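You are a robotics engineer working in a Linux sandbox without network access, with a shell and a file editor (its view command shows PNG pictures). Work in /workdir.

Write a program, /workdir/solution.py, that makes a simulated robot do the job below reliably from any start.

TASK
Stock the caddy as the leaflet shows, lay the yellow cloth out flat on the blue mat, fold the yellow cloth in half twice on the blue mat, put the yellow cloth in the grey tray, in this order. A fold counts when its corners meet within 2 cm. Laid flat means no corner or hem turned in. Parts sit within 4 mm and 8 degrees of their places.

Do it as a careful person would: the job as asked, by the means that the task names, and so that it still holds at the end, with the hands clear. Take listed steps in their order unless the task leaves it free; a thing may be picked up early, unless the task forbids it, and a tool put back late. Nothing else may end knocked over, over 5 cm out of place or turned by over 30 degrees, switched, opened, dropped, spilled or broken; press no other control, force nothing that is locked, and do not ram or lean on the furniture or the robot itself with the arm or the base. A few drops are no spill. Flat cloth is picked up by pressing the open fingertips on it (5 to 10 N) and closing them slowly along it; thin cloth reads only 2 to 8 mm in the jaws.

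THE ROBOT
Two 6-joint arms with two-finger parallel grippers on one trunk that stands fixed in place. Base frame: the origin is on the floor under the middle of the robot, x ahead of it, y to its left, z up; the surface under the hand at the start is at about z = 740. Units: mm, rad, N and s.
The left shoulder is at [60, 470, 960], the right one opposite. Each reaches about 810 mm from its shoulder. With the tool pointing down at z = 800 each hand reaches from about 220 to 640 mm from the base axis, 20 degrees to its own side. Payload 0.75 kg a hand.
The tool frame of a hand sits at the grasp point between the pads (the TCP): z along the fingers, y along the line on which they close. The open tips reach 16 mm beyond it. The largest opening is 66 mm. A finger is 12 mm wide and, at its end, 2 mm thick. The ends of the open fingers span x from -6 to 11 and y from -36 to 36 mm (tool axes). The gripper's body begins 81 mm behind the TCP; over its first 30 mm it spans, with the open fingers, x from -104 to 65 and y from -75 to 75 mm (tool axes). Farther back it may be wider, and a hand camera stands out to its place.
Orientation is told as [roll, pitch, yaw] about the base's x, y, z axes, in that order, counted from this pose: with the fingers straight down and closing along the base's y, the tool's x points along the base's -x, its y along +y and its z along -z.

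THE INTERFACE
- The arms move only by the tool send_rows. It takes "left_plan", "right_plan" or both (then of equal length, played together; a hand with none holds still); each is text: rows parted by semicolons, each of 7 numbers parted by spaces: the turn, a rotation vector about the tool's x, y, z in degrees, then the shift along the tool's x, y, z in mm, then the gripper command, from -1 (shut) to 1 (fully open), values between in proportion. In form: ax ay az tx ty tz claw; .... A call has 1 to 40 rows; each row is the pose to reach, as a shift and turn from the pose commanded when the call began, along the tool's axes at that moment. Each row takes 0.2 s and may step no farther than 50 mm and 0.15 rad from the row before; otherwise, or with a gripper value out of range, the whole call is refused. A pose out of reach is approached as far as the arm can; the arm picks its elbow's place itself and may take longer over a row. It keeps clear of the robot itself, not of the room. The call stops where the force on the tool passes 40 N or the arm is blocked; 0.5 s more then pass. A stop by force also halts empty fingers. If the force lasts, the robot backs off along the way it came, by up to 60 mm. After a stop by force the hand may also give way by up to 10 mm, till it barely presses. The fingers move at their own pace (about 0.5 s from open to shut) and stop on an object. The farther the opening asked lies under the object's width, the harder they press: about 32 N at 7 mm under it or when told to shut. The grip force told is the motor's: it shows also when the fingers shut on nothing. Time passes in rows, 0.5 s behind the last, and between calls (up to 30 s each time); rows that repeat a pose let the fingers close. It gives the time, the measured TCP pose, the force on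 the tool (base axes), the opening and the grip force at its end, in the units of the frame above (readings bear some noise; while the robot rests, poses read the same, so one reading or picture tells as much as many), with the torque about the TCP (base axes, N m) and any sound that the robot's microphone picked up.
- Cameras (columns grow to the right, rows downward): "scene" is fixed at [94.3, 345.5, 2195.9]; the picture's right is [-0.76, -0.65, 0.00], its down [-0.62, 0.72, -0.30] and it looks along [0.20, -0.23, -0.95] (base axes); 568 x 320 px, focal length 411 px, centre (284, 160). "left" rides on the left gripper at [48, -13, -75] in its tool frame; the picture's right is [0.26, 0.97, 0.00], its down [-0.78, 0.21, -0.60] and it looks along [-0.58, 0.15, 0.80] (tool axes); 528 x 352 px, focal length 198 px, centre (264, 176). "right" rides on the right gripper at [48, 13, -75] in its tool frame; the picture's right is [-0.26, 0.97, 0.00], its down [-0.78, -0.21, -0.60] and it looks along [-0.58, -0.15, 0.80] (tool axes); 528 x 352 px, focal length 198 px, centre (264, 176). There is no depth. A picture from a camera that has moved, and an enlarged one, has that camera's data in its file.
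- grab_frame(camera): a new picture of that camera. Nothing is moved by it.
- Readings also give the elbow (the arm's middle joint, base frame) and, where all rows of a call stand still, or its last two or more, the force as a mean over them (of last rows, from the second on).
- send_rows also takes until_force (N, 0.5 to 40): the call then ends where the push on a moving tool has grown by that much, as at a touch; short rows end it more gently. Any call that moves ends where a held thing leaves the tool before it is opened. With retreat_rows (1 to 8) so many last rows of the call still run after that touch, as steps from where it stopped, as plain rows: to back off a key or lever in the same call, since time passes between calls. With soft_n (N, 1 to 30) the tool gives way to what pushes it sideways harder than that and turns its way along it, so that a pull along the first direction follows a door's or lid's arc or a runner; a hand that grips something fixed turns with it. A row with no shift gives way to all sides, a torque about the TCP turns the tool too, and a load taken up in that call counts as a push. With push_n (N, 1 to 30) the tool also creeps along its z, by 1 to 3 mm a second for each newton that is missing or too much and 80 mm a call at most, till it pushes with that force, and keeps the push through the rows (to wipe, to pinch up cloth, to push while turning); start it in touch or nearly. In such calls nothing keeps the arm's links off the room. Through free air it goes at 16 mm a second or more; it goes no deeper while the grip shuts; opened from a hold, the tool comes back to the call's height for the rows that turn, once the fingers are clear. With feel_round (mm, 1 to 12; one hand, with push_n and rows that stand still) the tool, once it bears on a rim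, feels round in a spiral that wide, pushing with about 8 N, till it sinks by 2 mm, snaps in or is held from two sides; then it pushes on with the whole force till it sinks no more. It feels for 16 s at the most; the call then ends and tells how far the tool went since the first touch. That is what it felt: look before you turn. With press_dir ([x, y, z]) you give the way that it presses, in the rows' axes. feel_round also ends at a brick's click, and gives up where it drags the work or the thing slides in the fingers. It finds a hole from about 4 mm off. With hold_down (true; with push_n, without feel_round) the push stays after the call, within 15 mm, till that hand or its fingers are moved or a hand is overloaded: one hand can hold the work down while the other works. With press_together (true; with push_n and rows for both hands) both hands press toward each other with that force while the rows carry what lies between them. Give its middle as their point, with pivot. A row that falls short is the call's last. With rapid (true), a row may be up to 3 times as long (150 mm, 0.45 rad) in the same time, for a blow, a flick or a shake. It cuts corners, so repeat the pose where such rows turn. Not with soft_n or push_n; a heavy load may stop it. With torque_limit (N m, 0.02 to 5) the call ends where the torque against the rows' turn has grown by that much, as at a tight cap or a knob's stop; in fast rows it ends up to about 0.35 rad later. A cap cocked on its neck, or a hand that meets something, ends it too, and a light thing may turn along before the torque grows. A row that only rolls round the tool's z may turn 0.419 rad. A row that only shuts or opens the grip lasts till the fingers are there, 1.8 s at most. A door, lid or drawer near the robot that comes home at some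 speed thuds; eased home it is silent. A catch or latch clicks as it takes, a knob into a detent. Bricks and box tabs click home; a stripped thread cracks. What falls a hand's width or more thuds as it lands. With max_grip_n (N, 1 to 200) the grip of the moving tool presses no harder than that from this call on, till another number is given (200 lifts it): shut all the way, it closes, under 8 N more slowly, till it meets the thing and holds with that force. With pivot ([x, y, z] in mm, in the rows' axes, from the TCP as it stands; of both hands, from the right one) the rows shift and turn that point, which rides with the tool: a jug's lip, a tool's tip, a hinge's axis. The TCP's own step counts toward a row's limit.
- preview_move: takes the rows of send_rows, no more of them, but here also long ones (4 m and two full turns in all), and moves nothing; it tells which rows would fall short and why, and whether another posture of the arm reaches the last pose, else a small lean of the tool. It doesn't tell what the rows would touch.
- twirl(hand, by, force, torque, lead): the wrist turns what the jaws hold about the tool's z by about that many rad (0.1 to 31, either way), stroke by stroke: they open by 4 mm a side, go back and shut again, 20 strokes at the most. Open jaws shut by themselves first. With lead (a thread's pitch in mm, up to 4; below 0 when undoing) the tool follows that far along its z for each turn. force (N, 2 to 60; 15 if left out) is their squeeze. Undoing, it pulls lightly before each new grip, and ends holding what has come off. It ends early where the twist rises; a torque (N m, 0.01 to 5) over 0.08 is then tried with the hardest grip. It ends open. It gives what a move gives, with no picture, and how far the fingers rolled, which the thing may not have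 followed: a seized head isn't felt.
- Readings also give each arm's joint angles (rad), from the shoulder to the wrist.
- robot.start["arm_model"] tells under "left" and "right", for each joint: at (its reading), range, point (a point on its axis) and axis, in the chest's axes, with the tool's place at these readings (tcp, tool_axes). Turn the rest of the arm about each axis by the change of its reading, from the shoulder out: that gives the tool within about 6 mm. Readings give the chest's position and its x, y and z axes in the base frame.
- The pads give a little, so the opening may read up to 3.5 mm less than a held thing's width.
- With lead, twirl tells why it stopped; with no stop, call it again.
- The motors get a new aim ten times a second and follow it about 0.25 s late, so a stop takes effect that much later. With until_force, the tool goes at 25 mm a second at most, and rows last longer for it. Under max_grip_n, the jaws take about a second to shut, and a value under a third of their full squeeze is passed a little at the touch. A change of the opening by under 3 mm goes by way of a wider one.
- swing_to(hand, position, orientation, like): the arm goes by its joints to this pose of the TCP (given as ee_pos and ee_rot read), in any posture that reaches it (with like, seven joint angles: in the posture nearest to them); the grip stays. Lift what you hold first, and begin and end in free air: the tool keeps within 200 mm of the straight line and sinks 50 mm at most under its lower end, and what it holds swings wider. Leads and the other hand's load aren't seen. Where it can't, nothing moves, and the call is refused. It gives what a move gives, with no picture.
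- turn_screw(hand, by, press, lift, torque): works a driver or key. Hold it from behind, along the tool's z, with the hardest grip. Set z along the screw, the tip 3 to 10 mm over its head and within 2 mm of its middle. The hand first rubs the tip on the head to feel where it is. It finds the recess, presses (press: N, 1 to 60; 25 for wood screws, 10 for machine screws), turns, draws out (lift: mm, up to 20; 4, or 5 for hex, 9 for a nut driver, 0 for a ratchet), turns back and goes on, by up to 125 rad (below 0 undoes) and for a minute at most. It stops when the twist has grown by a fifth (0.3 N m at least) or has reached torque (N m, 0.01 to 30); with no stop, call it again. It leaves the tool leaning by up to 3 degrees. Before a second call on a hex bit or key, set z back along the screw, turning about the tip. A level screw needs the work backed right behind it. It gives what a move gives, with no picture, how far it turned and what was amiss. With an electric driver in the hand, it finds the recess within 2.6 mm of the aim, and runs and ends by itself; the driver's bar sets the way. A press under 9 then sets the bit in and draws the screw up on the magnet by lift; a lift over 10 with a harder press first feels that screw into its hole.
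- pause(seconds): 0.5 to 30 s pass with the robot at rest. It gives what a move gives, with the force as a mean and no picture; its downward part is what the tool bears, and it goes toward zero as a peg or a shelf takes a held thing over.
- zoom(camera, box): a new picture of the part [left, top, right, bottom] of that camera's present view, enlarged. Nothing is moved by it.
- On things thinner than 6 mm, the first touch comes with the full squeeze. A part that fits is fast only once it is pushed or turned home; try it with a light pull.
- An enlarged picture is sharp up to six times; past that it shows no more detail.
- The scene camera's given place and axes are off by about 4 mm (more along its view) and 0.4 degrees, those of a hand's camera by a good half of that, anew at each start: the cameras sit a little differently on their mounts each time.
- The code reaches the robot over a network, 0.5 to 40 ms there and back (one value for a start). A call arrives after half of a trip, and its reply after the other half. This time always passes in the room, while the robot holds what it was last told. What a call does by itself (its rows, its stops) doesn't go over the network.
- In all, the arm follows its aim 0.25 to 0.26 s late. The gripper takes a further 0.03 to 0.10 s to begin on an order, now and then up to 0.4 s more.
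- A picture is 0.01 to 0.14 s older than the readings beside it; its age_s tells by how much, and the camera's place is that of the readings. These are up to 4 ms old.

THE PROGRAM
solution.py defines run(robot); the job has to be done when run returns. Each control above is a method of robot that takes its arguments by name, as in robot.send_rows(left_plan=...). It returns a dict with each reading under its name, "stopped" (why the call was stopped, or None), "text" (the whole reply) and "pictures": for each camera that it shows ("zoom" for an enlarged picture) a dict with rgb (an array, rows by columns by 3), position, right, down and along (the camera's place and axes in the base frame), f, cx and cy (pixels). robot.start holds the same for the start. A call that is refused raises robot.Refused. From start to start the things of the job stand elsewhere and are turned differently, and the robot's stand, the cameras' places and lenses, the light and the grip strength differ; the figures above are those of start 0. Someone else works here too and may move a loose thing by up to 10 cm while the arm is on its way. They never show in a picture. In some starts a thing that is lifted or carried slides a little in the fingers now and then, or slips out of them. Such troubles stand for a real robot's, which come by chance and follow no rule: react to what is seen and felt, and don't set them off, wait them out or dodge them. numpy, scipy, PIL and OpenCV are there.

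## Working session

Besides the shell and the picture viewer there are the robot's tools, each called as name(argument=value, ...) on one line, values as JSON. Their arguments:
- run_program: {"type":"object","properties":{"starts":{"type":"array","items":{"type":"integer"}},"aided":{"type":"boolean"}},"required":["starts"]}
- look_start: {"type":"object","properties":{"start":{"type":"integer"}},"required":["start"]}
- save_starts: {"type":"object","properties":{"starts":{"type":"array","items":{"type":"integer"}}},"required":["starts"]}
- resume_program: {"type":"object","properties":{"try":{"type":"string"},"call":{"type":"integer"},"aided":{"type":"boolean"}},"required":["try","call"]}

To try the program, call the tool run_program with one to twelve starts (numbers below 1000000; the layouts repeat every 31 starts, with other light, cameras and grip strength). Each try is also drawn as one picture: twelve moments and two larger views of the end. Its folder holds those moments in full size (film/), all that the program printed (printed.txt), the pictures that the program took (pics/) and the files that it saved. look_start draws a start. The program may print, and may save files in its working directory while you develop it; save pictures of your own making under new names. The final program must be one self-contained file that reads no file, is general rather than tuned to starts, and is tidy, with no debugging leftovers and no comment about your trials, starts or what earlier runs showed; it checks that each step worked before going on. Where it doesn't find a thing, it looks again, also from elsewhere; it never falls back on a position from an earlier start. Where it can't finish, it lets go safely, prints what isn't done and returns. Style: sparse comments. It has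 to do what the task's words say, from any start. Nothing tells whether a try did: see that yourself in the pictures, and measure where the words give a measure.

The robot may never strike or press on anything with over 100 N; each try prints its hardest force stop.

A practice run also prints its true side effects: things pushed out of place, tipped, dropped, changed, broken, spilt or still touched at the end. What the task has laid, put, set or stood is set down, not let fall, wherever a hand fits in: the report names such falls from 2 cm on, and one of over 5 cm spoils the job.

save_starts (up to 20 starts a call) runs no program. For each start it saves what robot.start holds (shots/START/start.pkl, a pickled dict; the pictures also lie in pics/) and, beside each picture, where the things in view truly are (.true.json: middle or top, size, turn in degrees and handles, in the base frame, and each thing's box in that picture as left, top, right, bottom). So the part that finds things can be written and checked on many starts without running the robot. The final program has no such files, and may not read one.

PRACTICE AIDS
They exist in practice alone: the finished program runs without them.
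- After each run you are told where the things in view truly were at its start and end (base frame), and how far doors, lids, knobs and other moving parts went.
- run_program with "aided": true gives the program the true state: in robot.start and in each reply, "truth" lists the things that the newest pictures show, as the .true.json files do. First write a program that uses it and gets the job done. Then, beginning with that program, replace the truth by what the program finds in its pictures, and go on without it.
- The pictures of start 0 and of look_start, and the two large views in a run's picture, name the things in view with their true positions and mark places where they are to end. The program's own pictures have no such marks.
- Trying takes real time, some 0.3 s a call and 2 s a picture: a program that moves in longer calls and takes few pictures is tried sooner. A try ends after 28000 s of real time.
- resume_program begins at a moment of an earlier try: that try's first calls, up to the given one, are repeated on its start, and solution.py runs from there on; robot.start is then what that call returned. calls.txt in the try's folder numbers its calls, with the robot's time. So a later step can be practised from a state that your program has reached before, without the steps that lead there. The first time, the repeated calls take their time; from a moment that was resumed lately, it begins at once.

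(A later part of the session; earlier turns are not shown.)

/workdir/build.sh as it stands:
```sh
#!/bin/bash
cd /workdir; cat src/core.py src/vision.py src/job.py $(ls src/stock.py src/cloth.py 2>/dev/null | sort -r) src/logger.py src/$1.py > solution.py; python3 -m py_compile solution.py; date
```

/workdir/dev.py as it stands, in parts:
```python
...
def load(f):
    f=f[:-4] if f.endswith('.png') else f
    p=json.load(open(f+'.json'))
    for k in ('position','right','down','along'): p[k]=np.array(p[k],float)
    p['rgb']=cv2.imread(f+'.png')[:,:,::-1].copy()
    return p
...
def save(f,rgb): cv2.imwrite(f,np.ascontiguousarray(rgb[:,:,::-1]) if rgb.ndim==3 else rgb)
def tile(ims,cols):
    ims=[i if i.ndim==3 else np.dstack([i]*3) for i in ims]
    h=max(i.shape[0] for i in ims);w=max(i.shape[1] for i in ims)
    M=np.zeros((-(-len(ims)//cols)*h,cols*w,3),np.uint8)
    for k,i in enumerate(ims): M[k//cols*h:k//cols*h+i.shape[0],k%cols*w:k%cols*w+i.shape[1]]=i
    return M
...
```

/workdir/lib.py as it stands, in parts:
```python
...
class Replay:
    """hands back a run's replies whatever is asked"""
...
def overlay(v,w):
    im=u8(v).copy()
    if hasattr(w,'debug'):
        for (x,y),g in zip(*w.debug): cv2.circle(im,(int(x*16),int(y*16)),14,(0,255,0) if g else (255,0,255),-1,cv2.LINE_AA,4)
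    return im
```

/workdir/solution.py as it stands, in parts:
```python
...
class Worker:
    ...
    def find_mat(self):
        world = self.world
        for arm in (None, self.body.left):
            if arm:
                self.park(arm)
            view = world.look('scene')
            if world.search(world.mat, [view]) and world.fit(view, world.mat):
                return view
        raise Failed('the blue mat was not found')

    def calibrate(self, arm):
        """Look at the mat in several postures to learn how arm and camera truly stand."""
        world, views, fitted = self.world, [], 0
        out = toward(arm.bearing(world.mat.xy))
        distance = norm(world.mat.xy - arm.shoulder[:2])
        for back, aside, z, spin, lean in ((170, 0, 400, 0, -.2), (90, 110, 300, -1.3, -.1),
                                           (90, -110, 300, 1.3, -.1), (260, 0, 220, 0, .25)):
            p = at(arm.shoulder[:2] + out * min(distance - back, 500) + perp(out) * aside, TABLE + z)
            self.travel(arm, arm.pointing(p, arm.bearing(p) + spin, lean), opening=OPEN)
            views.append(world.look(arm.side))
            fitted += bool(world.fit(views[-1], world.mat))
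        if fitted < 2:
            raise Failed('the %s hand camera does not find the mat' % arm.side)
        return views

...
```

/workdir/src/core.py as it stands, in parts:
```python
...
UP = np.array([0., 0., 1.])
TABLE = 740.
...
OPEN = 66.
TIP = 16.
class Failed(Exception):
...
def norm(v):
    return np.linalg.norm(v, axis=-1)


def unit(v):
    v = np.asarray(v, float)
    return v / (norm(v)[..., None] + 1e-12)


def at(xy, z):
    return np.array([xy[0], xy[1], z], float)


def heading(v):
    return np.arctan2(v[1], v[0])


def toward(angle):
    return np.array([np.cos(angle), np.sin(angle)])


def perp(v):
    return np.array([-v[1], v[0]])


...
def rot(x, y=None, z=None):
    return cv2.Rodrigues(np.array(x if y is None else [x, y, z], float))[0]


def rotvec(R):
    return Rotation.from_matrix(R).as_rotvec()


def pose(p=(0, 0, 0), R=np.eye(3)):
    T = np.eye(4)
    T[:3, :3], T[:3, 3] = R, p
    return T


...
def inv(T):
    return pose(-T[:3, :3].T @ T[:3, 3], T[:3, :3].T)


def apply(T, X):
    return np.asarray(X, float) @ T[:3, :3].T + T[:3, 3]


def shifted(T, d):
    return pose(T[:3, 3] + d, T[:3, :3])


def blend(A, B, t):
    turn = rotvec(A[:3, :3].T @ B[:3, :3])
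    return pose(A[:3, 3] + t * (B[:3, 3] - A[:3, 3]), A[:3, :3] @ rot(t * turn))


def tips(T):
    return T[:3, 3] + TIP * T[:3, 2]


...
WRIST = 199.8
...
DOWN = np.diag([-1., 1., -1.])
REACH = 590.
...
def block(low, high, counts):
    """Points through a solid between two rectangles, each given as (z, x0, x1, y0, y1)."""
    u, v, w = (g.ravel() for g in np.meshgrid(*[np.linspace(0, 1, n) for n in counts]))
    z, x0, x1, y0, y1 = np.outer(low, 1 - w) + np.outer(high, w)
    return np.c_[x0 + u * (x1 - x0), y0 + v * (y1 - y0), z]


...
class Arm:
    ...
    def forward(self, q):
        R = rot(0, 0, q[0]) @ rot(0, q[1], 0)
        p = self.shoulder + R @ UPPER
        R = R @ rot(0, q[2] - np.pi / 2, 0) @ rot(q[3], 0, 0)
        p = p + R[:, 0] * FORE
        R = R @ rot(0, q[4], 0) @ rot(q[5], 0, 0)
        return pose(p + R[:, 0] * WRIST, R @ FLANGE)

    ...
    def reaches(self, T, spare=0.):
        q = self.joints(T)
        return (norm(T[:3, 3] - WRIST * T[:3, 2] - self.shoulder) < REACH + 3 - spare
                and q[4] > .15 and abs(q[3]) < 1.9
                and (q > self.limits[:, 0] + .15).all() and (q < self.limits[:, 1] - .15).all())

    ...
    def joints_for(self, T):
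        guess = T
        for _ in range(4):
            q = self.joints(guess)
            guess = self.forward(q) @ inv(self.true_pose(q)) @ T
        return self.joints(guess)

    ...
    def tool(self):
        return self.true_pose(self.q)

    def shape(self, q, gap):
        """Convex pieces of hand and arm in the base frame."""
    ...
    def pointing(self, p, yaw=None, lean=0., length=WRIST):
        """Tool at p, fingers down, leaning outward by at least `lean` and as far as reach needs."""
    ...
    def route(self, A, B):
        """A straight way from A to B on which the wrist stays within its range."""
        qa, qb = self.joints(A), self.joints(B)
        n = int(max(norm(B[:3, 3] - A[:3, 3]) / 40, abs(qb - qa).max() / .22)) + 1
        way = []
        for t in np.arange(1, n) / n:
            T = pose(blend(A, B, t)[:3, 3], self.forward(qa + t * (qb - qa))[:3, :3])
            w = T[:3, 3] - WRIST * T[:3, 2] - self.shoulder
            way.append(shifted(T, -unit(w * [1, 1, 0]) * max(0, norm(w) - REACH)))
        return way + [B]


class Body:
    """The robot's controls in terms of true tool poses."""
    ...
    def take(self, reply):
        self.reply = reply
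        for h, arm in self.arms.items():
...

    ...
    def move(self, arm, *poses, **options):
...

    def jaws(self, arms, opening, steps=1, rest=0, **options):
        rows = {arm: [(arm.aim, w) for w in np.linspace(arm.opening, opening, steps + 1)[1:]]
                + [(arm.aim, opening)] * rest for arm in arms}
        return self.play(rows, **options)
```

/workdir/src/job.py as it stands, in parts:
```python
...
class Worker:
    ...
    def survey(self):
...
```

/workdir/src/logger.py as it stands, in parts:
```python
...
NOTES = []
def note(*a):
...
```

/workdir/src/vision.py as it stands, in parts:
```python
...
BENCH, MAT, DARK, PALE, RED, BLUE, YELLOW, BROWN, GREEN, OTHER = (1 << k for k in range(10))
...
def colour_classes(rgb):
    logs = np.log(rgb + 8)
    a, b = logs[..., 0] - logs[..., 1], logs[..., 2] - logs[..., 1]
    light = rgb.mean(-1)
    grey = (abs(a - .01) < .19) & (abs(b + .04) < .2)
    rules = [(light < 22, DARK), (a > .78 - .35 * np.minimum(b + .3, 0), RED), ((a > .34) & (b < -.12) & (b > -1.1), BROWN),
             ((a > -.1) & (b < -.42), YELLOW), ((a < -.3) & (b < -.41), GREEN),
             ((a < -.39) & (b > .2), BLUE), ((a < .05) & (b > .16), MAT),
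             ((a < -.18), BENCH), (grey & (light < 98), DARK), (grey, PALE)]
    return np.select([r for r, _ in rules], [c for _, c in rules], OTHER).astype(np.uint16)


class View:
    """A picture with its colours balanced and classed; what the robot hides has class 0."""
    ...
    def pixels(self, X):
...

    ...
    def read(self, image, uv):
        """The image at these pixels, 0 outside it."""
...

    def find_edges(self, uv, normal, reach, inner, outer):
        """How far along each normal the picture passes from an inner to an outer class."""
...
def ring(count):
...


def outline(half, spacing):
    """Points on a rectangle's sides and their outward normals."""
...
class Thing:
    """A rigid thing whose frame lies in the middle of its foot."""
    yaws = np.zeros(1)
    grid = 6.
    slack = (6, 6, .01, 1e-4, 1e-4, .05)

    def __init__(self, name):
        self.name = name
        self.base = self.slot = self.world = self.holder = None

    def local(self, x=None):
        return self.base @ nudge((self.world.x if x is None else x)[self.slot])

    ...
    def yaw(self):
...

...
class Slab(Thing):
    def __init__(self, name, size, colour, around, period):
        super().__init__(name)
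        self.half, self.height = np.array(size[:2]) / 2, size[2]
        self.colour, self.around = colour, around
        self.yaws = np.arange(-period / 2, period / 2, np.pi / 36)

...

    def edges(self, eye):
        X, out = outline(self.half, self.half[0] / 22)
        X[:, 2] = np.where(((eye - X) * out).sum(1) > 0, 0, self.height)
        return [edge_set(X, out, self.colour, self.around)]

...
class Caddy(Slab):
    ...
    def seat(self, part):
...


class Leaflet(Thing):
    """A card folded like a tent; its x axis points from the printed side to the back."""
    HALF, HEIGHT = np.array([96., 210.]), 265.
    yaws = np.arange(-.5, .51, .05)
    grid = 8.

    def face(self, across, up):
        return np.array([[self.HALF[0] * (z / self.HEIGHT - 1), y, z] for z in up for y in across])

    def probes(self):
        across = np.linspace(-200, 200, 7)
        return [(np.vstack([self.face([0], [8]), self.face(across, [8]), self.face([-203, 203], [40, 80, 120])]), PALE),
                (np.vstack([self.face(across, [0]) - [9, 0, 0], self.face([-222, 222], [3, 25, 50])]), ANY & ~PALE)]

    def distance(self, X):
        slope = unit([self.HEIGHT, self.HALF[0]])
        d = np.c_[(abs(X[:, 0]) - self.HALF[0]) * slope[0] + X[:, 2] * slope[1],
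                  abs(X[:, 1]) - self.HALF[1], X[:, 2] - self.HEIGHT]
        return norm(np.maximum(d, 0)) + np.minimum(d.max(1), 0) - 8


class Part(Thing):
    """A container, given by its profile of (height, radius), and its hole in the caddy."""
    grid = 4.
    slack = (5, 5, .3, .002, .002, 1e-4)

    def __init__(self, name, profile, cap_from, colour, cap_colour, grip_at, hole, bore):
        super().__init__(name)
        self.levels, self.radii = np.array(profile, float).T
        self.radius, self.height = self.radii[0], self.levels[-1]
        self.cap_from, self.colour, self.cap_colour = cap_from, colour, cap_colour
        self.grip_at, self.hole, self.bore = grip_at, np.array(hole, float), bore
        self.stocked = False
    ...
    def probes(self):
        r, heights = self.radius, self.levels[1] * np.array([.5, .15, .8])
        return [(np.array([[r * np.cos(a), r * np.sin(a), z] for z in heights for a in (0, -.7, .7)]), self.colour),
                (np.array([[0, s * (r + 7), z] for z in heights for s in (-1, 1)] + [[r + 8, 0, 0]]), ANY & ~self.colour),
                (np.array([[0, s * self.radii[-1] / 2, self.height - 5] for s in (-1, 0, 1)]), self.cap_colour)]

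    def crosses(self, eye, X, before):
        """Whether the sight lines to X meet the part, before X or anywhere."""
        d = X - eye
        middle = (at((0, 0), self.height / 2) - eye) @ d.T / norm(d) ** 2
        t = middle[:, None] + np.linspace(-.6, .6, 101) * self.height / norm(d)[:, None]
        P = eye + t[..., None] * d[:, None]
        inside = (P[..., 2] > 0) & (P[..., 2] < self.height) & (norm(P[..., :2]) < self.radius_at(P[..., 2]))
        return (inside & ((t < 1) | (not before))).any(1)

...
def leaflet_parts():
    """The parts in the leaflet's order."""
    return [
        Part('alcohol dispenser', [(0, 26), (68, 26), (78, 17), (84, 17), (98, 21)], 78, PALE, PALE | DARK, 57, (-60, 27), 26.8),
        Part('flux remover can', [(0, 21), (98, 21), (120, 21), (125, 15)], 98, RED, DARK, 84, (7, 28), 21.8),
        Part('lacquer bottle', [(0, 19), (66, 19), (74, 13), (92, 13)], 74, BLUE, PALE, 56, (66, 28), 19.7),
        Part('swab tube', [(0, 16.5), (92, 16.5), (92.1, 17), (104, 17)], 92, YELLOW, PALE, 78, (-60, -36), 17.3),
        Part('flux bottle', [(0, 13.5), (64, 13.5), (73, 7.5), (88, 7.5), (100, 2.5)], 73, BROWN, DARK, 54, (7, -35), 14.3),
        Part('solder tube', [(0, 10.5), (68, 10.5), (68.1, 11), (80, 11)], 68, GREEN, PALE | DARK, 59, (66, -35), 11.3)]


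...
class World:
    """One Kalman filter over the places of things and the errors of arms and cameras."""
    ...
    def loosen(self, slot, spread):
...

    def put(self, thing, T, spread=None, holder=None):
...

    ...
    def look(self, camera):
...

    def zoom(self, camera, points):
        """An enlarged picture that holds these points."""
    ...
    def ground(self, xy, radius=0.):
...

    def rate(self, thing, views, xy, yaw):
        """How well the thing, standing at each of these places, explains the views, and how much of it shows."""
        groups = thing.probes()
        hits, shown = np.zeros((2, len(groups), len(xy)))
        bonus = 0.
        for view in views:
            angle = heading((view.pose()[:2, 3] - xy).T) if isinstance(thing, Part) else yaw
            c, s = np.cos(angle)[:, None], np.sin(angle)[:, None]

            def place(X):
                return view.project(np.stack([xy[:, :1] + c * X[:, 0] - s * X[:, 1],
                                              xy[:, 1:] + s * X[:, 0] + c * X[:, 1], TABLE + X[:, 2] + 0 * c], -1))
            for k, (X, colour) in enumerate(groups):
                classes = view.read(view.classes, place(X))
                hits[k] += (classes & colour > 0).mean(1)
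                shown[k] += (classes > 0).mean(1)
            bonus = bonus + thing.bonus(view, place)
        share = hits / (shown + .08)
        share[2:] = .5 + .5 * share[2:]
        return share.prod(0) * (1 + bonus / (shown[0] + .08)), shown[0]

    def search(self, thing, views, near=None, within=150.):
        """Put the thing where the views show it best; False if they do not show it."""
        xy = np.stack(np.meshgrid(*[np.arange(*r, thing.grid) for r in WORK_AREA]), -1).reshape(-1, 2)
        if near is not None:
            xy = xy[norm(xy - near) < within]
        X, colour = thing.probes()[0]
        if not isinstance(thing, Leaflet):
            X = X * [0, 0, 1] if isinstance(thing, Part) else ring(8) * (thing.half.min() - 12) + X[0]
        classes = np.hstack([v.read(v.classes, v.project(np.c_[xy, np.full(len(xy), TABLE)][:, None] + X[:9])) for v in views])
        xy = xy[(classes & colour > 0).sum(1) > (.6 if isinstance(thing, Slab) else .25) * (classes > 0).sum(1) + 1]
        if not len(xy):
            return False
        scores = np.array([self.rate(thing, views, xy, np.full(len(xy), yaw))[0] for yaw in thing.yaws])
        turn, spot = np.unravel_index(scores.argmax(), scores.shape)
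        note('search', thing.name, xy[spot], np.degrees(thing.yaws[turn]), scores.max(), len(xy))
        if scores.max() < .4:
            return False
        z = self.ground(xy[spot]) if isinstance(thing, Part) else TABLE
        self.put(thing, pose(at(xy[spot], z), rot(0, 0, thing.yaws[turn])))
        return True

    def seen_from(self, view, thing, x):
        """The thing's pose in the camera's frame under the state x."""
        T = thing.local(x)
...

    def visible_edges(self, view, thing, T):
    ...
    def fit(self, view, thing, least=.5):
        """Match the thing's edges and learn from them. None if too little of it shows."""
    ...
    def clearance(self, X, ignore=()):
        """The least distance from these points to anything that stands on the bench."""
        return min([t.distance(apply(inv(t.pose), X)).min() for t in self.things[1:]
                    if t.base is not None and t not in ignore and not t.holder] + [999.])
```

View /workdir/v/a.png

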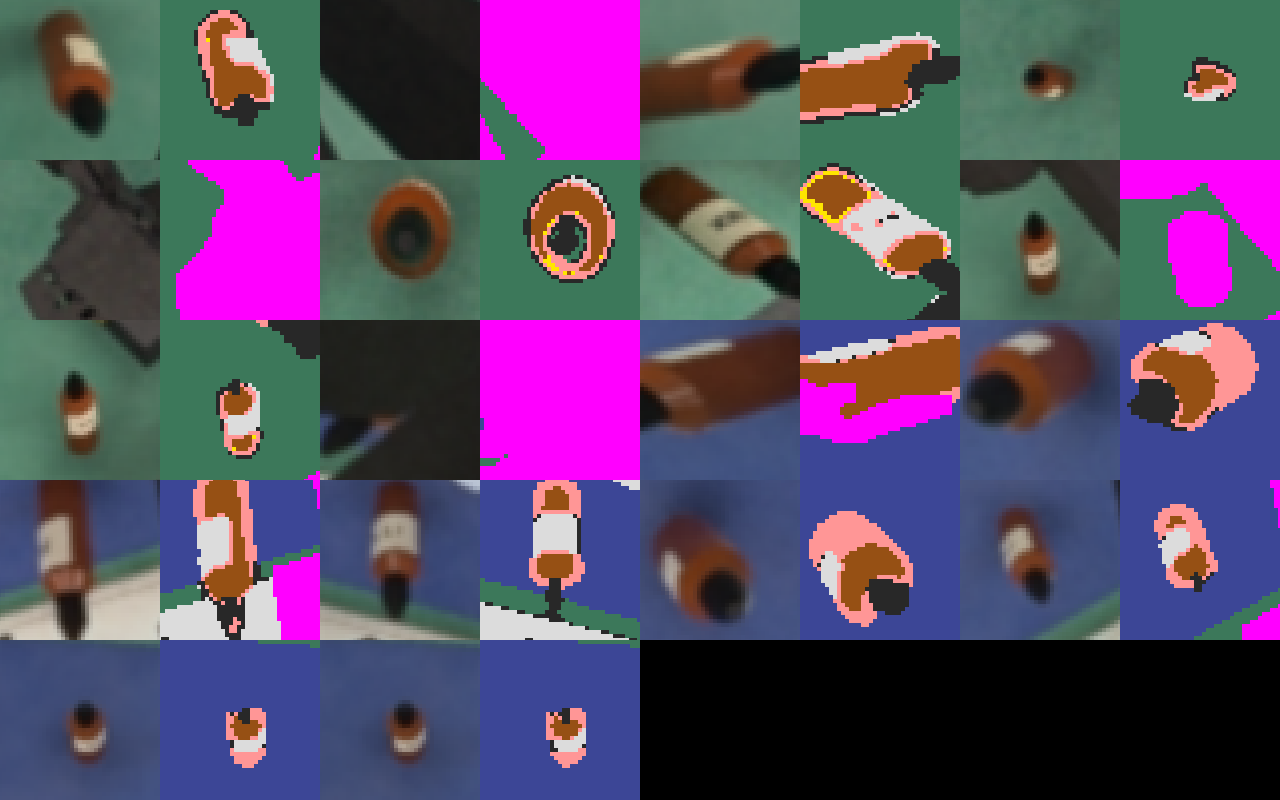

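```bash
cd /workdir && python3 - <<'E'
s=open('src/vision.py').read()
s=s.replace("""    rules = [(light < 22, DARK), (a > .78 - .35 * np.minimum(b + .3, 0), RED), ((a > .34) & (b < -.12) & (b > -1.1), BROWN),
""","""    rules = [(light < 22, DARK), (a > .78 - .35 * np.minimum(b + .3, 0), RED),
             ((a > np.maximum(.25, -.45 * b)) & (b > -1.1), BROWN),
""")
s=s.replace("""        r, heights = self.radius, self.levels[1] * np.array([.5, .15, .8])
""","""        r, heights = self.radius, self.levels[1] * np.array([.1, .22, .97])
""")
open('src/vision.py','w').write(s)
E
cat > an9.py <<'E'
from lib import *
import sys
from collections import defaultdict
R=defaultdict(list);ims=[]
for run in sys.argv[1:]:
    r=Replay(run);b=Body(r);w=World(b);k=Worker(b,w)
    views=k.survey()
    print([n[5:] for n in NOTES if 'search' in n][4:]);NOTES.clear()
    V=[]
    for l in r.L[r.k:]:
        if 'file' not in l: b.take(l['reply']);continue
        p=[p for p in w.things if p.name==l.get('extra',{}).get('part','caddy')][0]
        v=View(w,'left',load(l['file']));w.fit(v,p);V.append((v,p));ims.append(overlay(v,w))
    print([n[4:60] for n in NOTES]);NOTES.clear()
    for v,p in V:
        T=w.seen_from(v,p,w.x*(np.arange(len(w.x))//6!=1))
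        X,uv,n,i,o=w.visible_edges(v,p,T)
        sc=apply(T,X)[:,2]/v.f
        off,f=v.find_edges(uv,n,2.5/sc,i,o)
        for x,d,ok,nn in zip(X,off*sc,f,n):
            if ok:
                if p is w.caddy: key=min(range(6),key=lambda j:norm(x[:2]-w.parts[j].hole)) if (abs(x[:2])<p.half-1).all() else 10+(abs(x[0])>94)+2*(x[2]>1)
                else: key=float(x[2]) if abs(p.levels-x[2]).min()<.01 else float(x[2]//20*20+.5)
                R[p.name,key].append(d)
for k in sorted(R): print(k,len(R[k]),np.percentile(R[k],[15,50,85]))
save('v/a.png',tile(ims[:12],3))
E
python3 an9.py runs/010_start{0,6,18}
```

```text
['earch alcohol dispenser [496. 364.] 0.00 0.87 13024', 'earch flux remover can [496. 212.] 0.00 0.65 96', 'earch lacquer bottle [484. 448.] 0.00 0.76 123', 'earch swab tube [568. 328.] 0.00 0.79 1810', 'earch flux bottle [428. 536.] 0.00 0.43 151', 'earch solder tube [520. 112.] 0.00 0.27 13']
['fit alcohol dispenser left 92 / 99 rms 0.63 y 0.72 d [ 0', 'fit alcohol dispenser left 84 / 90 rms 0.66 y 1.37 d [ 0', 'fit alcohol dispenser left 82 / 93 rms 0.62 y 0.82 d [-0', 'fit flux remover can left 117 / 141 rms 0.75 y 1.95 d [0', 'fit flux remover can left 86 / 129 rms 0.63 y 1.21 d [-0', 'fit flux remover can left 116 / 134 rms 0.62 y 1.05 d [-', 'fit lacquer bottle left 98 / 115 rms 0.82 y 0.87 d [ 0.1', 'fit lacquer bottle left 65 / 98 rms 1.02 y 1.35 d [-0.13', 'fit lacquer bottle left 93 / 109 rms 0.65 y 2.16 d [-0.1', 'fit swab tube left 121 / 128 rms 0.66 y 1.49 d [-0.06 -0', 'fit swab tube left 108 / 123 rms 0.64 y 1.61 d [ 0.03 -0', 'fit swab tube left 118 / 129 rms 0.79 y 0.91 d [ 0.   -0']
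['earch alcohol dispenser [608. 280.] 0.00 0.88 14420', 'earch flux remover can [724. 340.] 0.00 0.87 195', 'earch lacquer bottle [472.  56.] 0.00 0.87 126', 'earch swab tube [516. 236.] 0.00 0.90 2547', 'earch flux bottle [284. 464.] 0.00 0.48 240', 'earch solder tube [264.  68.] 0.00 0.42 35']
['fit alcohol dispenser left 91 / 97 rms 0.67 y 1.27 d [-0', 'fit alcohol dispenser left 82 / 89 rms 0.56 y 1.46 d [-0', 'fit alcohol dispenser left 87 / 93 rms 0.64 y 1.16 d [-0', 'fit flux remover can left 117 / 139 rms 0.62 y 1.99 d [-', 'fit flux remover can left 35 / 131 rms 0.69 y 0.64 d [-0', 'fit flux remover can left 56 / 86 rms 0.46 y 1.29 d [-0.', 'fit lacquer bottle left 96 / 114 rms 0.79 y 1.23 d [ 0.1', 'fit lacquer bottle left 89 / 97 rms 0.61 y 1.18 d [-0.1 ', 'fit lacquer bottle left 99 / 109 rms 0.73 y 1.33 d [-0.0', 'fit swab tube left 122 / 129 rms 0.69 y 1.80 d [-0.05 -0', 'fit swab tube left 107 / 122 rms 0.59 y 1.90 d [-0.08 -0', 'fit swab tube left 118 / 128 rms 0.90 y 1.66 d [-0.11  0']
['earch alcohol dispenser [628. 520.] 0.00 0.95 14410', 'earch flux remover can [704. 304.] 0.00 0.85 122', 'earch lacquer bottle [312. 260.] 0.00 0.83 81', 'earch swab tube [416.  96.] 0.00 0.61 1811', 'earch flux bottle [528.  96.] 0.00 0.58 223', 'earch solder tube [764. 356.] 0.00 0.54 65']
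['fit alcohol dispenser left 90 / 96 rms 0.58 y 1.53 d [-0', 'fit alcohol dispenser left 82 / 88 rms 0.48 y 1.65 d [ 0', 'fit alcohol dispenser left 86 / 93 rms 0.57 y 1.19 d [-0', 'fit flux remover can left 125 / 141 rms 0.82 y 1.89 d [-', 'fit flux remover can left 51 / 90 rms 0.82 y 1.38 d [-0.', 'fit lacquer bottle left 107 / 116 rms 0.76 y 0.97 d [ 0.', 'fit lacquer bottle left 89 / 97 rms 0.72 y 1.07 d [-0.04', 'fit lacquer bottle left 92 / 106 rms 0.82 y 1.72 d [-0.0', 'fit swab tube left 118 / 128 rms 0.69 y 1.59 d [-0.13 -0', 'fit swab tube left 80 / 125 rms 0.71 y 1.25 d [-0.07 -0.', 'fit swab tube left 113 / 127 rms 0.72 y 1.88 d [-0.04  0']
('alcohol dispenser', 0.0) 198 [-0.28 -0.1   0.19]
('alcohol dispenser', 0.5) 108 [-0.04  0.14  0.32]
('alcohol dispenser', 20.5) 126 [0.01 0.17 0.3 ]
('alcohol dispenser', 40.5) 126 [0.05 0.2  0.31]
('alcohol dispenser', 60.5) 36 [0.08 0.19 0.32]
('alcohol dispenser', 68.0) 72 [0.23 0.75 1.92]
('alcohol dispenser', 98.0) 159 [-0.25 -0.08  0.16]
('flux remover can', 0.0) 154 [-0.18 -0.01  0.21]
('flux remover can', 0.5) 71 [-0.27  0.1   0.19]
('flux remover can', 20.5) 82 [0.   0.15 0.24]
('flux remover can', 40.5) 80 [-1.41  0.12  0.24]
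('flux remover can', 60.5) 71 [-0.98  0.09  0.34]
('flux remover can', 80.5) 39 [-0.08  0.16  0.36]
('flux remover can', 98.0) 47 [0.33 0.48 0.63]
('flux remover can', 100.5) 68 [-1.05 -0.33 -0.09]
('flux remover can', 120.0) 134 [-0.22  0.08  0.36]
('flux remover can', 125.0) 21 [0.39 0.52 0.62]
('lacquer bottle', 0.0) 207 [-0.57 -0.32  0.01]
('lacquer bottle', 0.5) 98 [-0.58 -0.1   0.2 ]
('lacquer bottle', 20.5) 116 [-0.94 -0.17  0.15]
('lacquer bottle', 40.5) 122 [-0.71 -0.07  0.11]
('lacquer bottle', 60.5) 18 [-0.69 -0.22  0.  ]
('lacquer bottle', 66.0) 79 [-0.18  0.13  0.49]
('lacquer bottle', 74.0) 73 [-0.19 -0.    0.47]
('lacquer bottle', 80.5) 32 [0.31 0.63 0.8 ]
('lacquer bottle', 92.0) 141 [-0.19  0.15  0.43]
('swab tube', 0.0) 224 [-0.43 -0.08  0.22]
('swab tube', 0.5) 108 [-0.05  0.09  0.31]
('swab tube', 20.5) 121 [-0.03  0.09  0.27]
('swab tube', 40.5) 125 [-0.31  0.12  0.34]
('swab tube', 60.5) 87 [-0.11  0.15  0.39]
('swab tube', 80.5) 52 [0.08 0.29 0.41]
('swab tube', 92.0) 74 [-0.47 -0.32 -0.21]
('swab tube', 92.1) 48 [0.22 0.37 0.66]
('swab tube', 100.5) 18 [0.09 0.27 0.4 ]
('swab tube', 104.0) 163 [-0.35 -0.11  0.19]
```

```bash
cd /workdir && python3 - <<'E'
s=open('src/vision.py').read()
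s=s.replace("""            for k, (X, colour) in enumerate(groups):
                classes = view.read(view.classes, place(X))
                hits[k] += (classes & colour > 0).mean(1)
                shown[k] += (classes > 0).mean(1)
""","""            weight = np.minimum(norm(np.ptp(place(groups[0][0][::3]), axis=1)) / 14, 1) ** 2
            for k, (X, colour) in enumerate(groups):
                classes = view.read(view.classes, place(X))
                hits[k] += weight * (classes & colour > 0).mean(1)
                shown[k] += weight * (classes > 0).mean(1)
""")
s=s.replace("for z in heights for a in (0, -.7, .7)]","for z in heights for a in (0, -.5, .5)]")
s=s.replace("np.array([.1, .22, .97])","np.array([.14, .3, .92])")
s=s.replace("    grid = 4.\n","    grid = 3.\n")
s=s.replace("if scores.max() < .4:","if scores.max() < thing.least:")
s=s.replace("    grid = 6.\n","    grid, least = 6., .55\n").replace("    grid = 3.\n","    grid, least = 3., .3\n")
s=s.replace("[(0, 26), (68, 26), (78, 17)","[(0, 26), (69, 26), (78, 17)").replace("(74, 13), (92, 13)]","(74, 13.3), (92, 13.3)]")
s=s.replace("(98, 21), (120, 21), (125, 15)]","(98, 21.2), (120, 20.8), (125, 15.5)]").replace("(92, 16.5), (92.1, 17), (104, 17)], 92","(91, 16.5), (91.1, 17.2), (104, 17)], 91")
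s=s.replace("(68, 10.5), (68.1, 11), (80, 11)]","(68, 10.5), (68.1, 11.2), (80, 11)]")
s=s.replace("""    def crosses(self""","""    def hull(self, margin=0.):
        return np.vstack([ring(8) * (self.radius + margin) + z * UP
                          for z in np.linspace(-margin, self.height + margin, 4)])

    def crosses(self""")
open('src/vision.py','w').write(s)
E
cat > an10.py <<'E'
from lib import *
import sys
from collections import defaultdict
R=defaultdict(list)
for run in sys.argv[1:]:
    r=Replay(run);b=Body(r);w=World(b);k=Worker(b,w)
    views=k.survey()
    print([n[12:] for n in NOTES if 'search' in n][4:]);NOTES.clear()
    p=w.caddy
    for v in views[:7]:
        if not w.fit(v,p): continue
        T=w.seen_from(v,p,w.x)
        X,uv,n,i,o=w.visible_edges(v,p,T)
        off,f=v.find_edges(uv,n,0*uv[:,0]+2.5,i,o)
        J=np.array([((v.pixels(apply(T,X+.01*e))-uv)*n).sum(1)/.01 for e in np.eye(3)]).T
        for x,d,ok,j in zip(X,off,f,J):
            if ok and (abs(x[:2])<p.half-1).all():
                key=min(range(6),key=lambda j:abs(norm(x[:2]-w.parts[j].hole)-w.parts[j].bore))
                R[key].append([*j[:2],j[:2]@unit(x[:2]-w.parts[key].hole),d])
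for k in sorted(R):
    A=np.array(R[k]);s=least_squares(lambda x:A[:,:3]@x-A[:,3],np.zeros(3),loss='cauchy',f_scale=.3)
    print(k,len(A),w.parts[k].hole+s.x[:2],w.parts[k].bore+s.x[2],np.std(s.fun))
E
python3 an10.py runs/010_start{0,6,18}
```

```text
['lcohol dispenser [491. 368.] 0.00 0.91 23996', 'lux remover can [494. 212.] 0.00 0.89 177', 'acquer bottle [482. 449.] 0.00 0.89 216', 'wab tube [566. 329.] 0.00 0.86 3320', 'lux bottle [428. 536.] 0.00 0.64 290', 'older tube [515. 119.] 0.00 0.52 29']
['lcohol dispenser [608. 281.] 0.00 0.87 26054', 'lux remover can [731. 338.] 0.00 0.92 318', 'acquer bottle [476.  56.] 0.00 0.96 239', 'wab tube [518. 233.] 0.00 0.95 4666', 'lux bottle [278. 473.] 0.00 0.61 423', 'older tube [266.  68.] 0.00 0.70 62']
['lcohol dispenser [632. 521.] 0.00 0.96 26116', 'lux remover can [707. 302.] 0.00 0.94 217', 'acquer bottle [314. 260.] 0.00 0.94 157', 'wab tube [413.  95.] 0.00 0.89 3227', 'lux bottle [527.  95.] 0.00 0.73 398', 'older tube [767. 356.] 0.00 0.73 122']
0 241 [-60.09  26.33] 26.458092761623643 0.19839956566760378
1 244 [ 7.14 28.19] 21.465847032961175 0.16409182379758494
2 287 [66.16 28.09] 19.234415110694204 0.4165060809377095
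3 218 [-60.29 -36.77] 16.964264831649928 0.17886112695376383
4 209 [  7.   -34.88] 13.905398762361953 0.18448532628500205
5 274 [ 66.11 -35.15] 10.84550001832452 0.20240300466865246
```

```bash
cd /workdir && python3 - <<'E'
s=open('src/vision.py').read()
s=s.replace("slack = (5, 5, .3, .002, .002, 1e-4)","slack = (7, 7, .3, .002, .002, 1e-4)")
s=s.replace("57, (-60, 27), 26.8","60, (-60, 26.4), 26.6").replace("(7, 28), 21.8","(7, 28), 21.6").replace("56, (66, 28), 19.7","60, (66, 28), 19.6")
s=s.replace("(-60, -36), 17.3","(-60, -36.6), 17.1").replace("54, (7, -35), 14.3","58, (7, -35), 14.1").replace("59, (66, -35), 11.3","60, (66, -35), 11.1")
s=s.replace("""        return min([t.distance(apply(inv(t.pose), X)).min() for t in self.things[1:]
                    if t.base is not None and t not in ignore and not t.holder] + [999.])""",
"""        least = 60.
        for thing in self.things[1:]:
            if thing.base is not None and thing not in ignore and not thing.holder:
                local = apply(inv(thing.pose), X)
                local = local[norm(local[:, :2]) < thing.radius + least]
                least = thing.distance(local).min(initial=least)
        return least""")
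s=s.replace("""        self.colour, self.around = colour, around
""","""        self.colour, self.around, self.radius = colour, around, norm(self.half)
""")
s=s.replace("""    grid = 8.
""","""    grid, radius = 8., 231.
""")
s=s.replace("""    def edges(self, eye):
        X, out = outline(self.half, self.half[0] / 22)""","""    def hull(self, margin=0.):
        x, y = self.half + margin
        return block((0, -x, x, -y, y), (self.height, -x, x, -y, y), (2, 2, 2))

    def edges(self, eye):
        X, out = outline(self.half, self.half[0] / 22)""")
open('src/vision.py','w').write(s)

s=open('src/core.py').read()
s=s.replace("""def tips(T):""","""def leaning(p, yaw, lean):
    \"\"\"Tool at p, its jaws closing level and across yaw, its fingers leaning toward yaw.\"\"\"
    return pose(p, rot(0, 0, yaw) @ rot(0, -lean, 0) @ DOWN)


def tips(T):""")
s=s.replace("""    def jaws(self""","""    def correct(self, *arms):
        \"\"\"From now on, make up for what these arms, free in the air, miss their goals by.\"\"\"
        for arm in arms:
            arm.trim = np.clip(arm.trim + arm.joints_for(arm.goal) - arm.q, -.04, .04)

    def jaws(self""")
open('src/core.py','w').write(s)
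E
cat > src/job.py <<'E'


# ---------------------------------------------------------------- looking round

HIGH = TABLE + 290


class Worker:
    def __init__(self, body, world):
        self.body, self.world = body, world

    def room(self, arm, T, gap, ignore=()):
        """The least distance of hand, forearm and load, at this pose, from the other things."""
        X = arm.shape(arm.joints_for(T), gap)[:9]
        X += [apply(T @ p.local(), p.hull()) for p in self.world.parts if p.holder is arm and p not in ignore]
        return self.world.clearance(np.vstack(X), ignore)

    def way_to(self, arm, T):
        """Up, across above whatever stands between, and down to T."""
        A = arm.goal
        for z in np.arange(max(min(A[2, 3], T[2, 3]), TABLE + 50), HIGH + 200, 25):
            up, over = (arm.within_reach(shifted(P, max(0, z - P[2, 3]) * UP)) for P in (A, T))
            way = [up] + arm.route(up, over)
            if z > HIGH or all(self.room(arm, P, OPEN) > 16 for P in way[1:-1]):
                return way + [T]
        return arm.route(A, T)

    def travel(self, arm, T, **options):
        arm.trim *= .5
        return self.body.move(arm, *self.way_to(arm, T), **{'speed': 230., 'rest': 1, **options})

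    def park(self, arm):
        self.travel(arm, arm.pointing(at(arm.shoulder[:2] * [1, 1.35] + [270, 0], HIGH)))

    def find_mat(self):
        world = self.world
        for arm in (None, self.body.left):
            if arm:
                self.park(arm)
            view = world.look('scene')
            if world.search(world.mat, [view]) and world.fit(view, world.mat):
                return view
        raise Failed('the blue mat was not found')

    def calibrate(self, arm):
        """Look at the mat in several postures to learn how arm and camera truly stand."""
        world, views, fitted = self.world, [], 0
        out = toward(arm.bearing(world.mat.xy))
        distance = norm(world.mat.xy - arm.shoulder[:2])
        for back, aside, z, spin, lean in ((90, 110, 300, -1.3, -.1), (170, 0, 400, 0, -.2),
                                           (90, -110, 300, 1.3, -.1), (260, 0, 220, 0, .25)):
            p = at(arm.shoulder[:2] + out * min(distance - back, 500) + perp(out) * aside, TABLE + z)
            self.travel(arm, arm.pointing(p, arm.bearing(p) + spin, lean), opening=OPEN)
            views.append(world.look(arm.side))
            fitted += bool(world.fit(views[-1], world.mat))
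        if fitted < 2:
            raise Failed('the %s hand camera does not find the mat' % arm.side)
        return views

    def sweep(self, arm, stations):
        views = []
        for bearing, distance, spin in stations:
            bearing, spin = np.sign(arm.shoulder[1]) * np.array([bearing, spin])
            p = at(arm.shoulder[:2] + toward(bearing) * distance, HIGH + 20)
            self.travel(arm, arm.pointing(p, bearing + spin))
            views += [self.world.look(arm.side)]
        return views + [self.overview()]

    def overview(self):
        return self.world.zoom('scene', block((TABLE, 230, 800, -120, 640), (TABLE + 120, 230, 800, -120, 640), (2, 2, 2)))

    def locate(self, thing, views, near=None):
        world, before = self.world, thing.base is not None and thing.pose
        if world.search(thing, views, near):
            if isinstance(thing, Leaflet) or any([world.fit(view, thing, .45) for view in views]):
                return True
            world.put(thing, None if before is False else before)
        return False

    def seek(self, thing):
        """Look for a thing from more and more places."""
        views = []
        for stations in ([(-.9, 470, 0), (-.1, 400, 0)], [(-.5, 560, .9), (-1.1, 300, -.6), (.2, 500, -1)]):
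            views += self.sweep(self.body.right if thing is self.world.tray else self.body.left, stations)
            if self.locate(thing, views):
                return views
        raise Failed('the %s was not found' % thing.name)

    def refresh(self, views):
        """Follow whatever has been moved since it was last seen."""
        world = self.world
        for thing in world.things[3:]:
            if thing.base is not None and not thing.holder and not getattr(thing, 'stocked', False):
                score, shown = world.rate(thing, views, thing.xy[None], np.array([thing.yaw]))
                if shown > .3 and score < thing.least:
                    note('doubt', thing.name, score, shown)
                    self.locate(thing, views, thing.xy)
        for part in world.parts:
            if part.stocked:
                world.put(part, pose(world.caddy.seat(part)))

    def survey(self):
        body, world = self.body, self.world
        self.park(body.right)
        scene = self.find_mat()
        views = self.calibrate(body.left)
        views = self.sweep(body.left, [(-.5, 520, .3), (0, 480, -.4), (0, 250, -.3)]) + views + [scene]
        for thing in world.things[1:]:
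            if not self.locate(thing, views) and thing is not world.tray:
                self.seek(thing)
        return views  # DEV
E
python3 - <<'E'
s=open('/workdir/src/core.py').read()
s=s.replace("""        way = []
        for t in np.arange(1, n) / n:
            T = pose(blend(A, B, t)[:3, 3], self.forward(qa + t * (qb - qa))[:3, :3])
            w = T[:3, 3] - WRIST * T[:3, 2] - self.shoulder
            way.append(shifted(T, -unit(w * [1, 1, 0]) * max(0, norm(w) - REACH)))
        return way + [B]
""","""        return [self.within_reach(pose(blend(A, B, t)[:3, 3], self.forward(qa + t * (qb - qa))[:3, :3]))
                for t in np.arange(1, n) / n] + [B]

    def within_reach(self, T):
        w = T[:3, 3] - WRIST * T[:3, 2] - self.shoulder
        return shifted(T, -unit(w * [1, 1, 0]) * max(0, norm(w) - REACH))
""")
open('/workdir/src/core.py','w').write(s)
E
cat > src/stock.py <<'E'


# ---------------------------------------------------------------- stocking the caddy

class Slipped(Exception):
    pass


class Stocker(Worker):
    SPINS = np.radians(np.arange(-135, 136, 15))

    def __init__(self, body, world):
        super().__init__(body, world)
        self.arm, self.caddy = body.left, world.caddy

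    def best(self, options, gap, part, lift):
        """Of these (tool pose, cost), the one within reach that leaves the hand most room on its way up."""
        arm, chosen, merit = self.arm, None, -np.inf
        for T, cost in sorted(options, key=lambda o: o[1]):
            if 15 - cost > merit and arm.reaches(T) and arm.reaches(shifted(T, lift * UP)):
                room = min(self.room(arm, shifted(T, z * UP), gap, [part]) for z in (0, lift / 2))
                room = min(room, 15, np.vstack(arm.shape(arm.joints_for(T), gap)[:8])[:, 2].min() - TABLE)
                if room > 1 and room - cost > merit:
                    chosen, merit = T, room - cost
        note('best', part.name, merit)
        return chosen

    def grasp_for(self, part, gap, lift):
        p = apply(part.pose, part.grip_at * UP)
        return self.best([(leaning(p, self.arm.bearing(p) + spin, lean), 2 * abs(spin) + 9 * abs(lean))
                          for spin in self.SPINS for lean in np.arange(-.3, .95, .1)], gap, part, lift)

    def holds(self, part):
        return abs(self.arm.gap - 2 * part.radius + 1.5) < 6

    def pick(self, part):
        """Take the standing part. False if it was not where it had been seen, or not caught."""
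        arm, body, world = self.arm, self.body, self.world
        gap, lift = min(OPEN, 2 * part.radius + 22), part.height - part.grip_at + TIP + 18
        T = self.grasp_for(part, gap, lift)
        if T is None:
            raise Failed('the hand cannot get at the %s' % part.name)
        self.travel(arm, shifted(T, lift * UP), opening=OPEN)
        self.refresh([world.look(arm.side), self.overview()])
        if norm(part.xy - T[:2, 3]) > 12:
            return False
        world.loosen(part.slot, [3, 3, 0, 0, 0, 0])
        if not world.fit(world.zoom(arm.side, apply(part.pose, part.hull(10))), part, .4):
            self.seek(part)
            return False
        T = pose(apply(part.pose, part.grip_at * UP), T[:3, :3])
        body.move(arm, shifted(T, (lift - 14) * UP), opening=gap, speed=70)
        for z in (12, 0):
            body.correct(arm)
            body.move(arm, shifted(T, z * UP), speed=90)
            note('down', arm.tool[:3, 3] - arm.goal[:3, 3], arm.force)
            if arm.tool[2, 3] - T[2, 3] > z + 9:
                body.move(arm, shifted(T, lift * UP))
                return False
        body.jaws([arm], 2 * part.radius + 5)
        body.jaws([arm], max(0, 2 * part.radius - 14), 2)
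        note('closed', arm.gap)
        if not self.holds(part):
            body.jaws([arm], gap)
            body.move(arm, shifted(T, lift * UP))
            return False
        world.put(part, inv(arm.tool) @ part.pose, [1.5, 1.5, 1, .03, .03, 1e-4], arm)
        body.move(arm, shifted(T, 25 * UP), speed=70, rest=1)
        self.check_hold(part)
        return True

    def check_hold(self, part):
        """See how the part lies in the fingers; how far its foot has moved there since the last look."""
        world, before = self.world, part.local()
        if not self.holds(part):
            raise Slipped
        view = world.zoom(self.arm.side, apply(part.pose, part.hull(14)[:24]))
        for spread in (1, 5):
            world.loosen(part.slot, spread * np.array([1, 1, 1.5, .02, .02, 0]))
            if world.fit(view, part, .55 if spread == 1 else .4):
                break
        note('hold', (inv(before) @ part.local())[:3, 3], np.degrees(rotvec((inv(before) @ part.local())[:3, :3])), self.arm.gap)
        return norm(part.local()[:3, 3] - before[:3, 3])

    def standing_at(self, part, foot, like):
        """The tool pose nearest to `like` that holds the part upright with its foot there."""
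        axis = (like @ part.local())[:3, 2]
        R = rot(unit(np.cross(axis, UP)) * np.arccos(np.clip(axis[2], -1, 1))) @ like[:3, :3]
        return pose(foot - R @ part.local()[:3, 3], R)

    def release_for(self, part, foot):
        arm = self.arm
        turn = arm.bearing(foot) - heading(arm.tool[:, 1]) + np.pi / 2
        options = [(self.standing_at(part, foot, pose(R=rot(0, 0, turn + spin)) @ arm.tool), 2 * abs(spin))
                   for spin in self.SPINS]
        return self.best(options, min(OPEN, 2 * part.radius + 10), part, 55)

    def let_go(self, part):
        arm, body = self.arm, self.body
        self.world.put(part, pose(part.pose[:3, 3]))
        body.jaws([arm], min(OPEN, 2 * part.radius + 10), 2)
        body.move(arm, shifted(arm.goal, (part.pose[2, 3] + part.height + 18 - tips(arm.goal)[2]) * UP), speed=90)
        body.jaws([arm], OPEN)

    def stand_aside(self, part):
        """Set the part down on a free spot within easy reach, to take it anew."""
        arm, world = self.arm, self.world
        spots = [np.array([x, y]) for x in range(290, 600, 30) for y in range(0, 580, 30)]
        for xy in sorted(spots, key=lambda s: norm(s - part.xy)):
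            foot = at(xy, world.ground(xy))
            if 300 < norm(xy - arm.shoulder[:2]) < 540 and world.clearance(foot + part.hull()) > 45 \
                    and len({world.ground(xy + d[:2] * (part.radius + 6)) for d in ring(8)}) == 1:
                T = self.release_for(part, foot)
                if T is not None:
                    self.travel(arm, shifted(T, 25 * UP), speed=170)
                    self.check_hold(part)
                    self.body.move(arm, self.standing_at(part, foot + 9 * UP, T), speed=50)
                    self.body.correct(arm)
                    self.body.move(arm, self.standing_at(part, foot - 2 * UP, T), speed=30)
                    return self.let_go(part)
        raise Failed('there is no room to set the %s down' % part.name)

    def sight_caddy(self):
        """Measure the caddy from the hand. False if it had to be looked for."""
        world, caddy = self.world, self.caddy
        view = world.look(self.arm.side)
        world.loosen(caddy.slot, [2, 2, .3, .002, .002, .015])
        found = world.fit(view, caddy, .55)
        if not found and not self.locate(caddy, [view, self.overview()], caddy.xy):
            self.seek(caddy)
        self.refresh([view])
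        return found

    def insert(self, part):
        """Put the held part into its hole. False if it is still in the hand."""
        arm, body, caddy = self.arm, self.body, self.caddy
        depth = caddy.height - caddy.FLOOR
        T = self.release_for(part, caddy.seat(part))
        if T is None:
            self.stand_aside(part)
            return True

        def lower(height, aside=(0, 0), **options):
            body.move(arm, *(self.standing_at(part, caddy.seat(part) + at(d, height), T)
                             for d in np.reshape(aside, (-1, 2))), **options)
            if not self.holds(part):
                raise Slipped
            note('lower', height, part.pose[:3, 3] - caddy.seat(part), np.degrees(part.pose[:2, 2]), arm.force, arm.way)
            return part.pose[:3, 3] - caddy.seat(part)

        self.travel(arm, shifted(T, (depth + 60) * UP), speed=170)
        self.check_hold(part)
        if not self.sight_caddy():
            return False
        lower(depth + 18, speed=90, rest=1)
        body.correct(arm)
        self.check_hold(part)
        if not self.sight_caddy():
            return False
        for height in (11, 7, 5, 3.5, 2.5):
            miss = lower(depth + height, speed=30)
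            body.correct(arm)
            if height < 8 and norm(miss[:2]) < .35:
                break
        miss = lower(depth - 7, speed=25)
        for reach in (1.2, 2.5):
            if miss[2] > depth - 3.5:
                miss = lower(depth - 7, np.vstack([ring(8)[:, :2] * reach, (0, 0)]), speed=30)
        if miss[2] > depth - 3.5:
            lower(depth + 25, speed=60)
            return False
        miss = lower(-2, speed=45)
        if miss[2] > 2:
            miss = lower(-4, np.vstack([ring(6)[:, :2] * 1.2, (0, 0)]), speed=30)
        self.let_go(part)
        return True

    def sits(self, part):
        """Whether the hand camera shows the part down in its hole."""
        world, caddy = self.world, self.caddy
        self.sight_caddy()
        if norm(part.xy - caddy.seat(part)[:2]) > 15:
            return False
        world.put(part, pose(caddy.seat(part)), [.5, .5, 6, .02, .02, 1e-4])
        view = world.zoom(self.arm.side, apply(part.pose, part.hull(12)))
        fitted = world.fit(view, part, .35)
        note('sits', part.pose[:3, 3] - caddy.seat(part))
        return fitted and norm(part.pose[:3, 3] - caddy.seat(part)) < 4

    def stock(self, part):
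        for _ in range(10):
            try:
                if (part.holder or self.pick(part)) and self.insert(part) and self.sits(part):
                    part.stocked = True
                    return
            except Slipped:
                note('SLIPPED', self.body.reply['text'][:300])
                self.world.put(part, None)
                self.body.jaws([self.arm], OPEN)
                self.seek(part)
        raise Failed('the %s did not go into the caddy' % part.name)
E
cat > src/exp3.py <<'E'
@logged
def run(robot):
    b=Body(robot);w=World(b);k=Stocker(b,w)
    k.survey()
    for p in w.parts:
        note('=====',p.name,b.reply['time_s']);k.stock(p)
E
./build.sh exp3
```

```text
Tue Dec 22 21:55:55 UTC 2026
```

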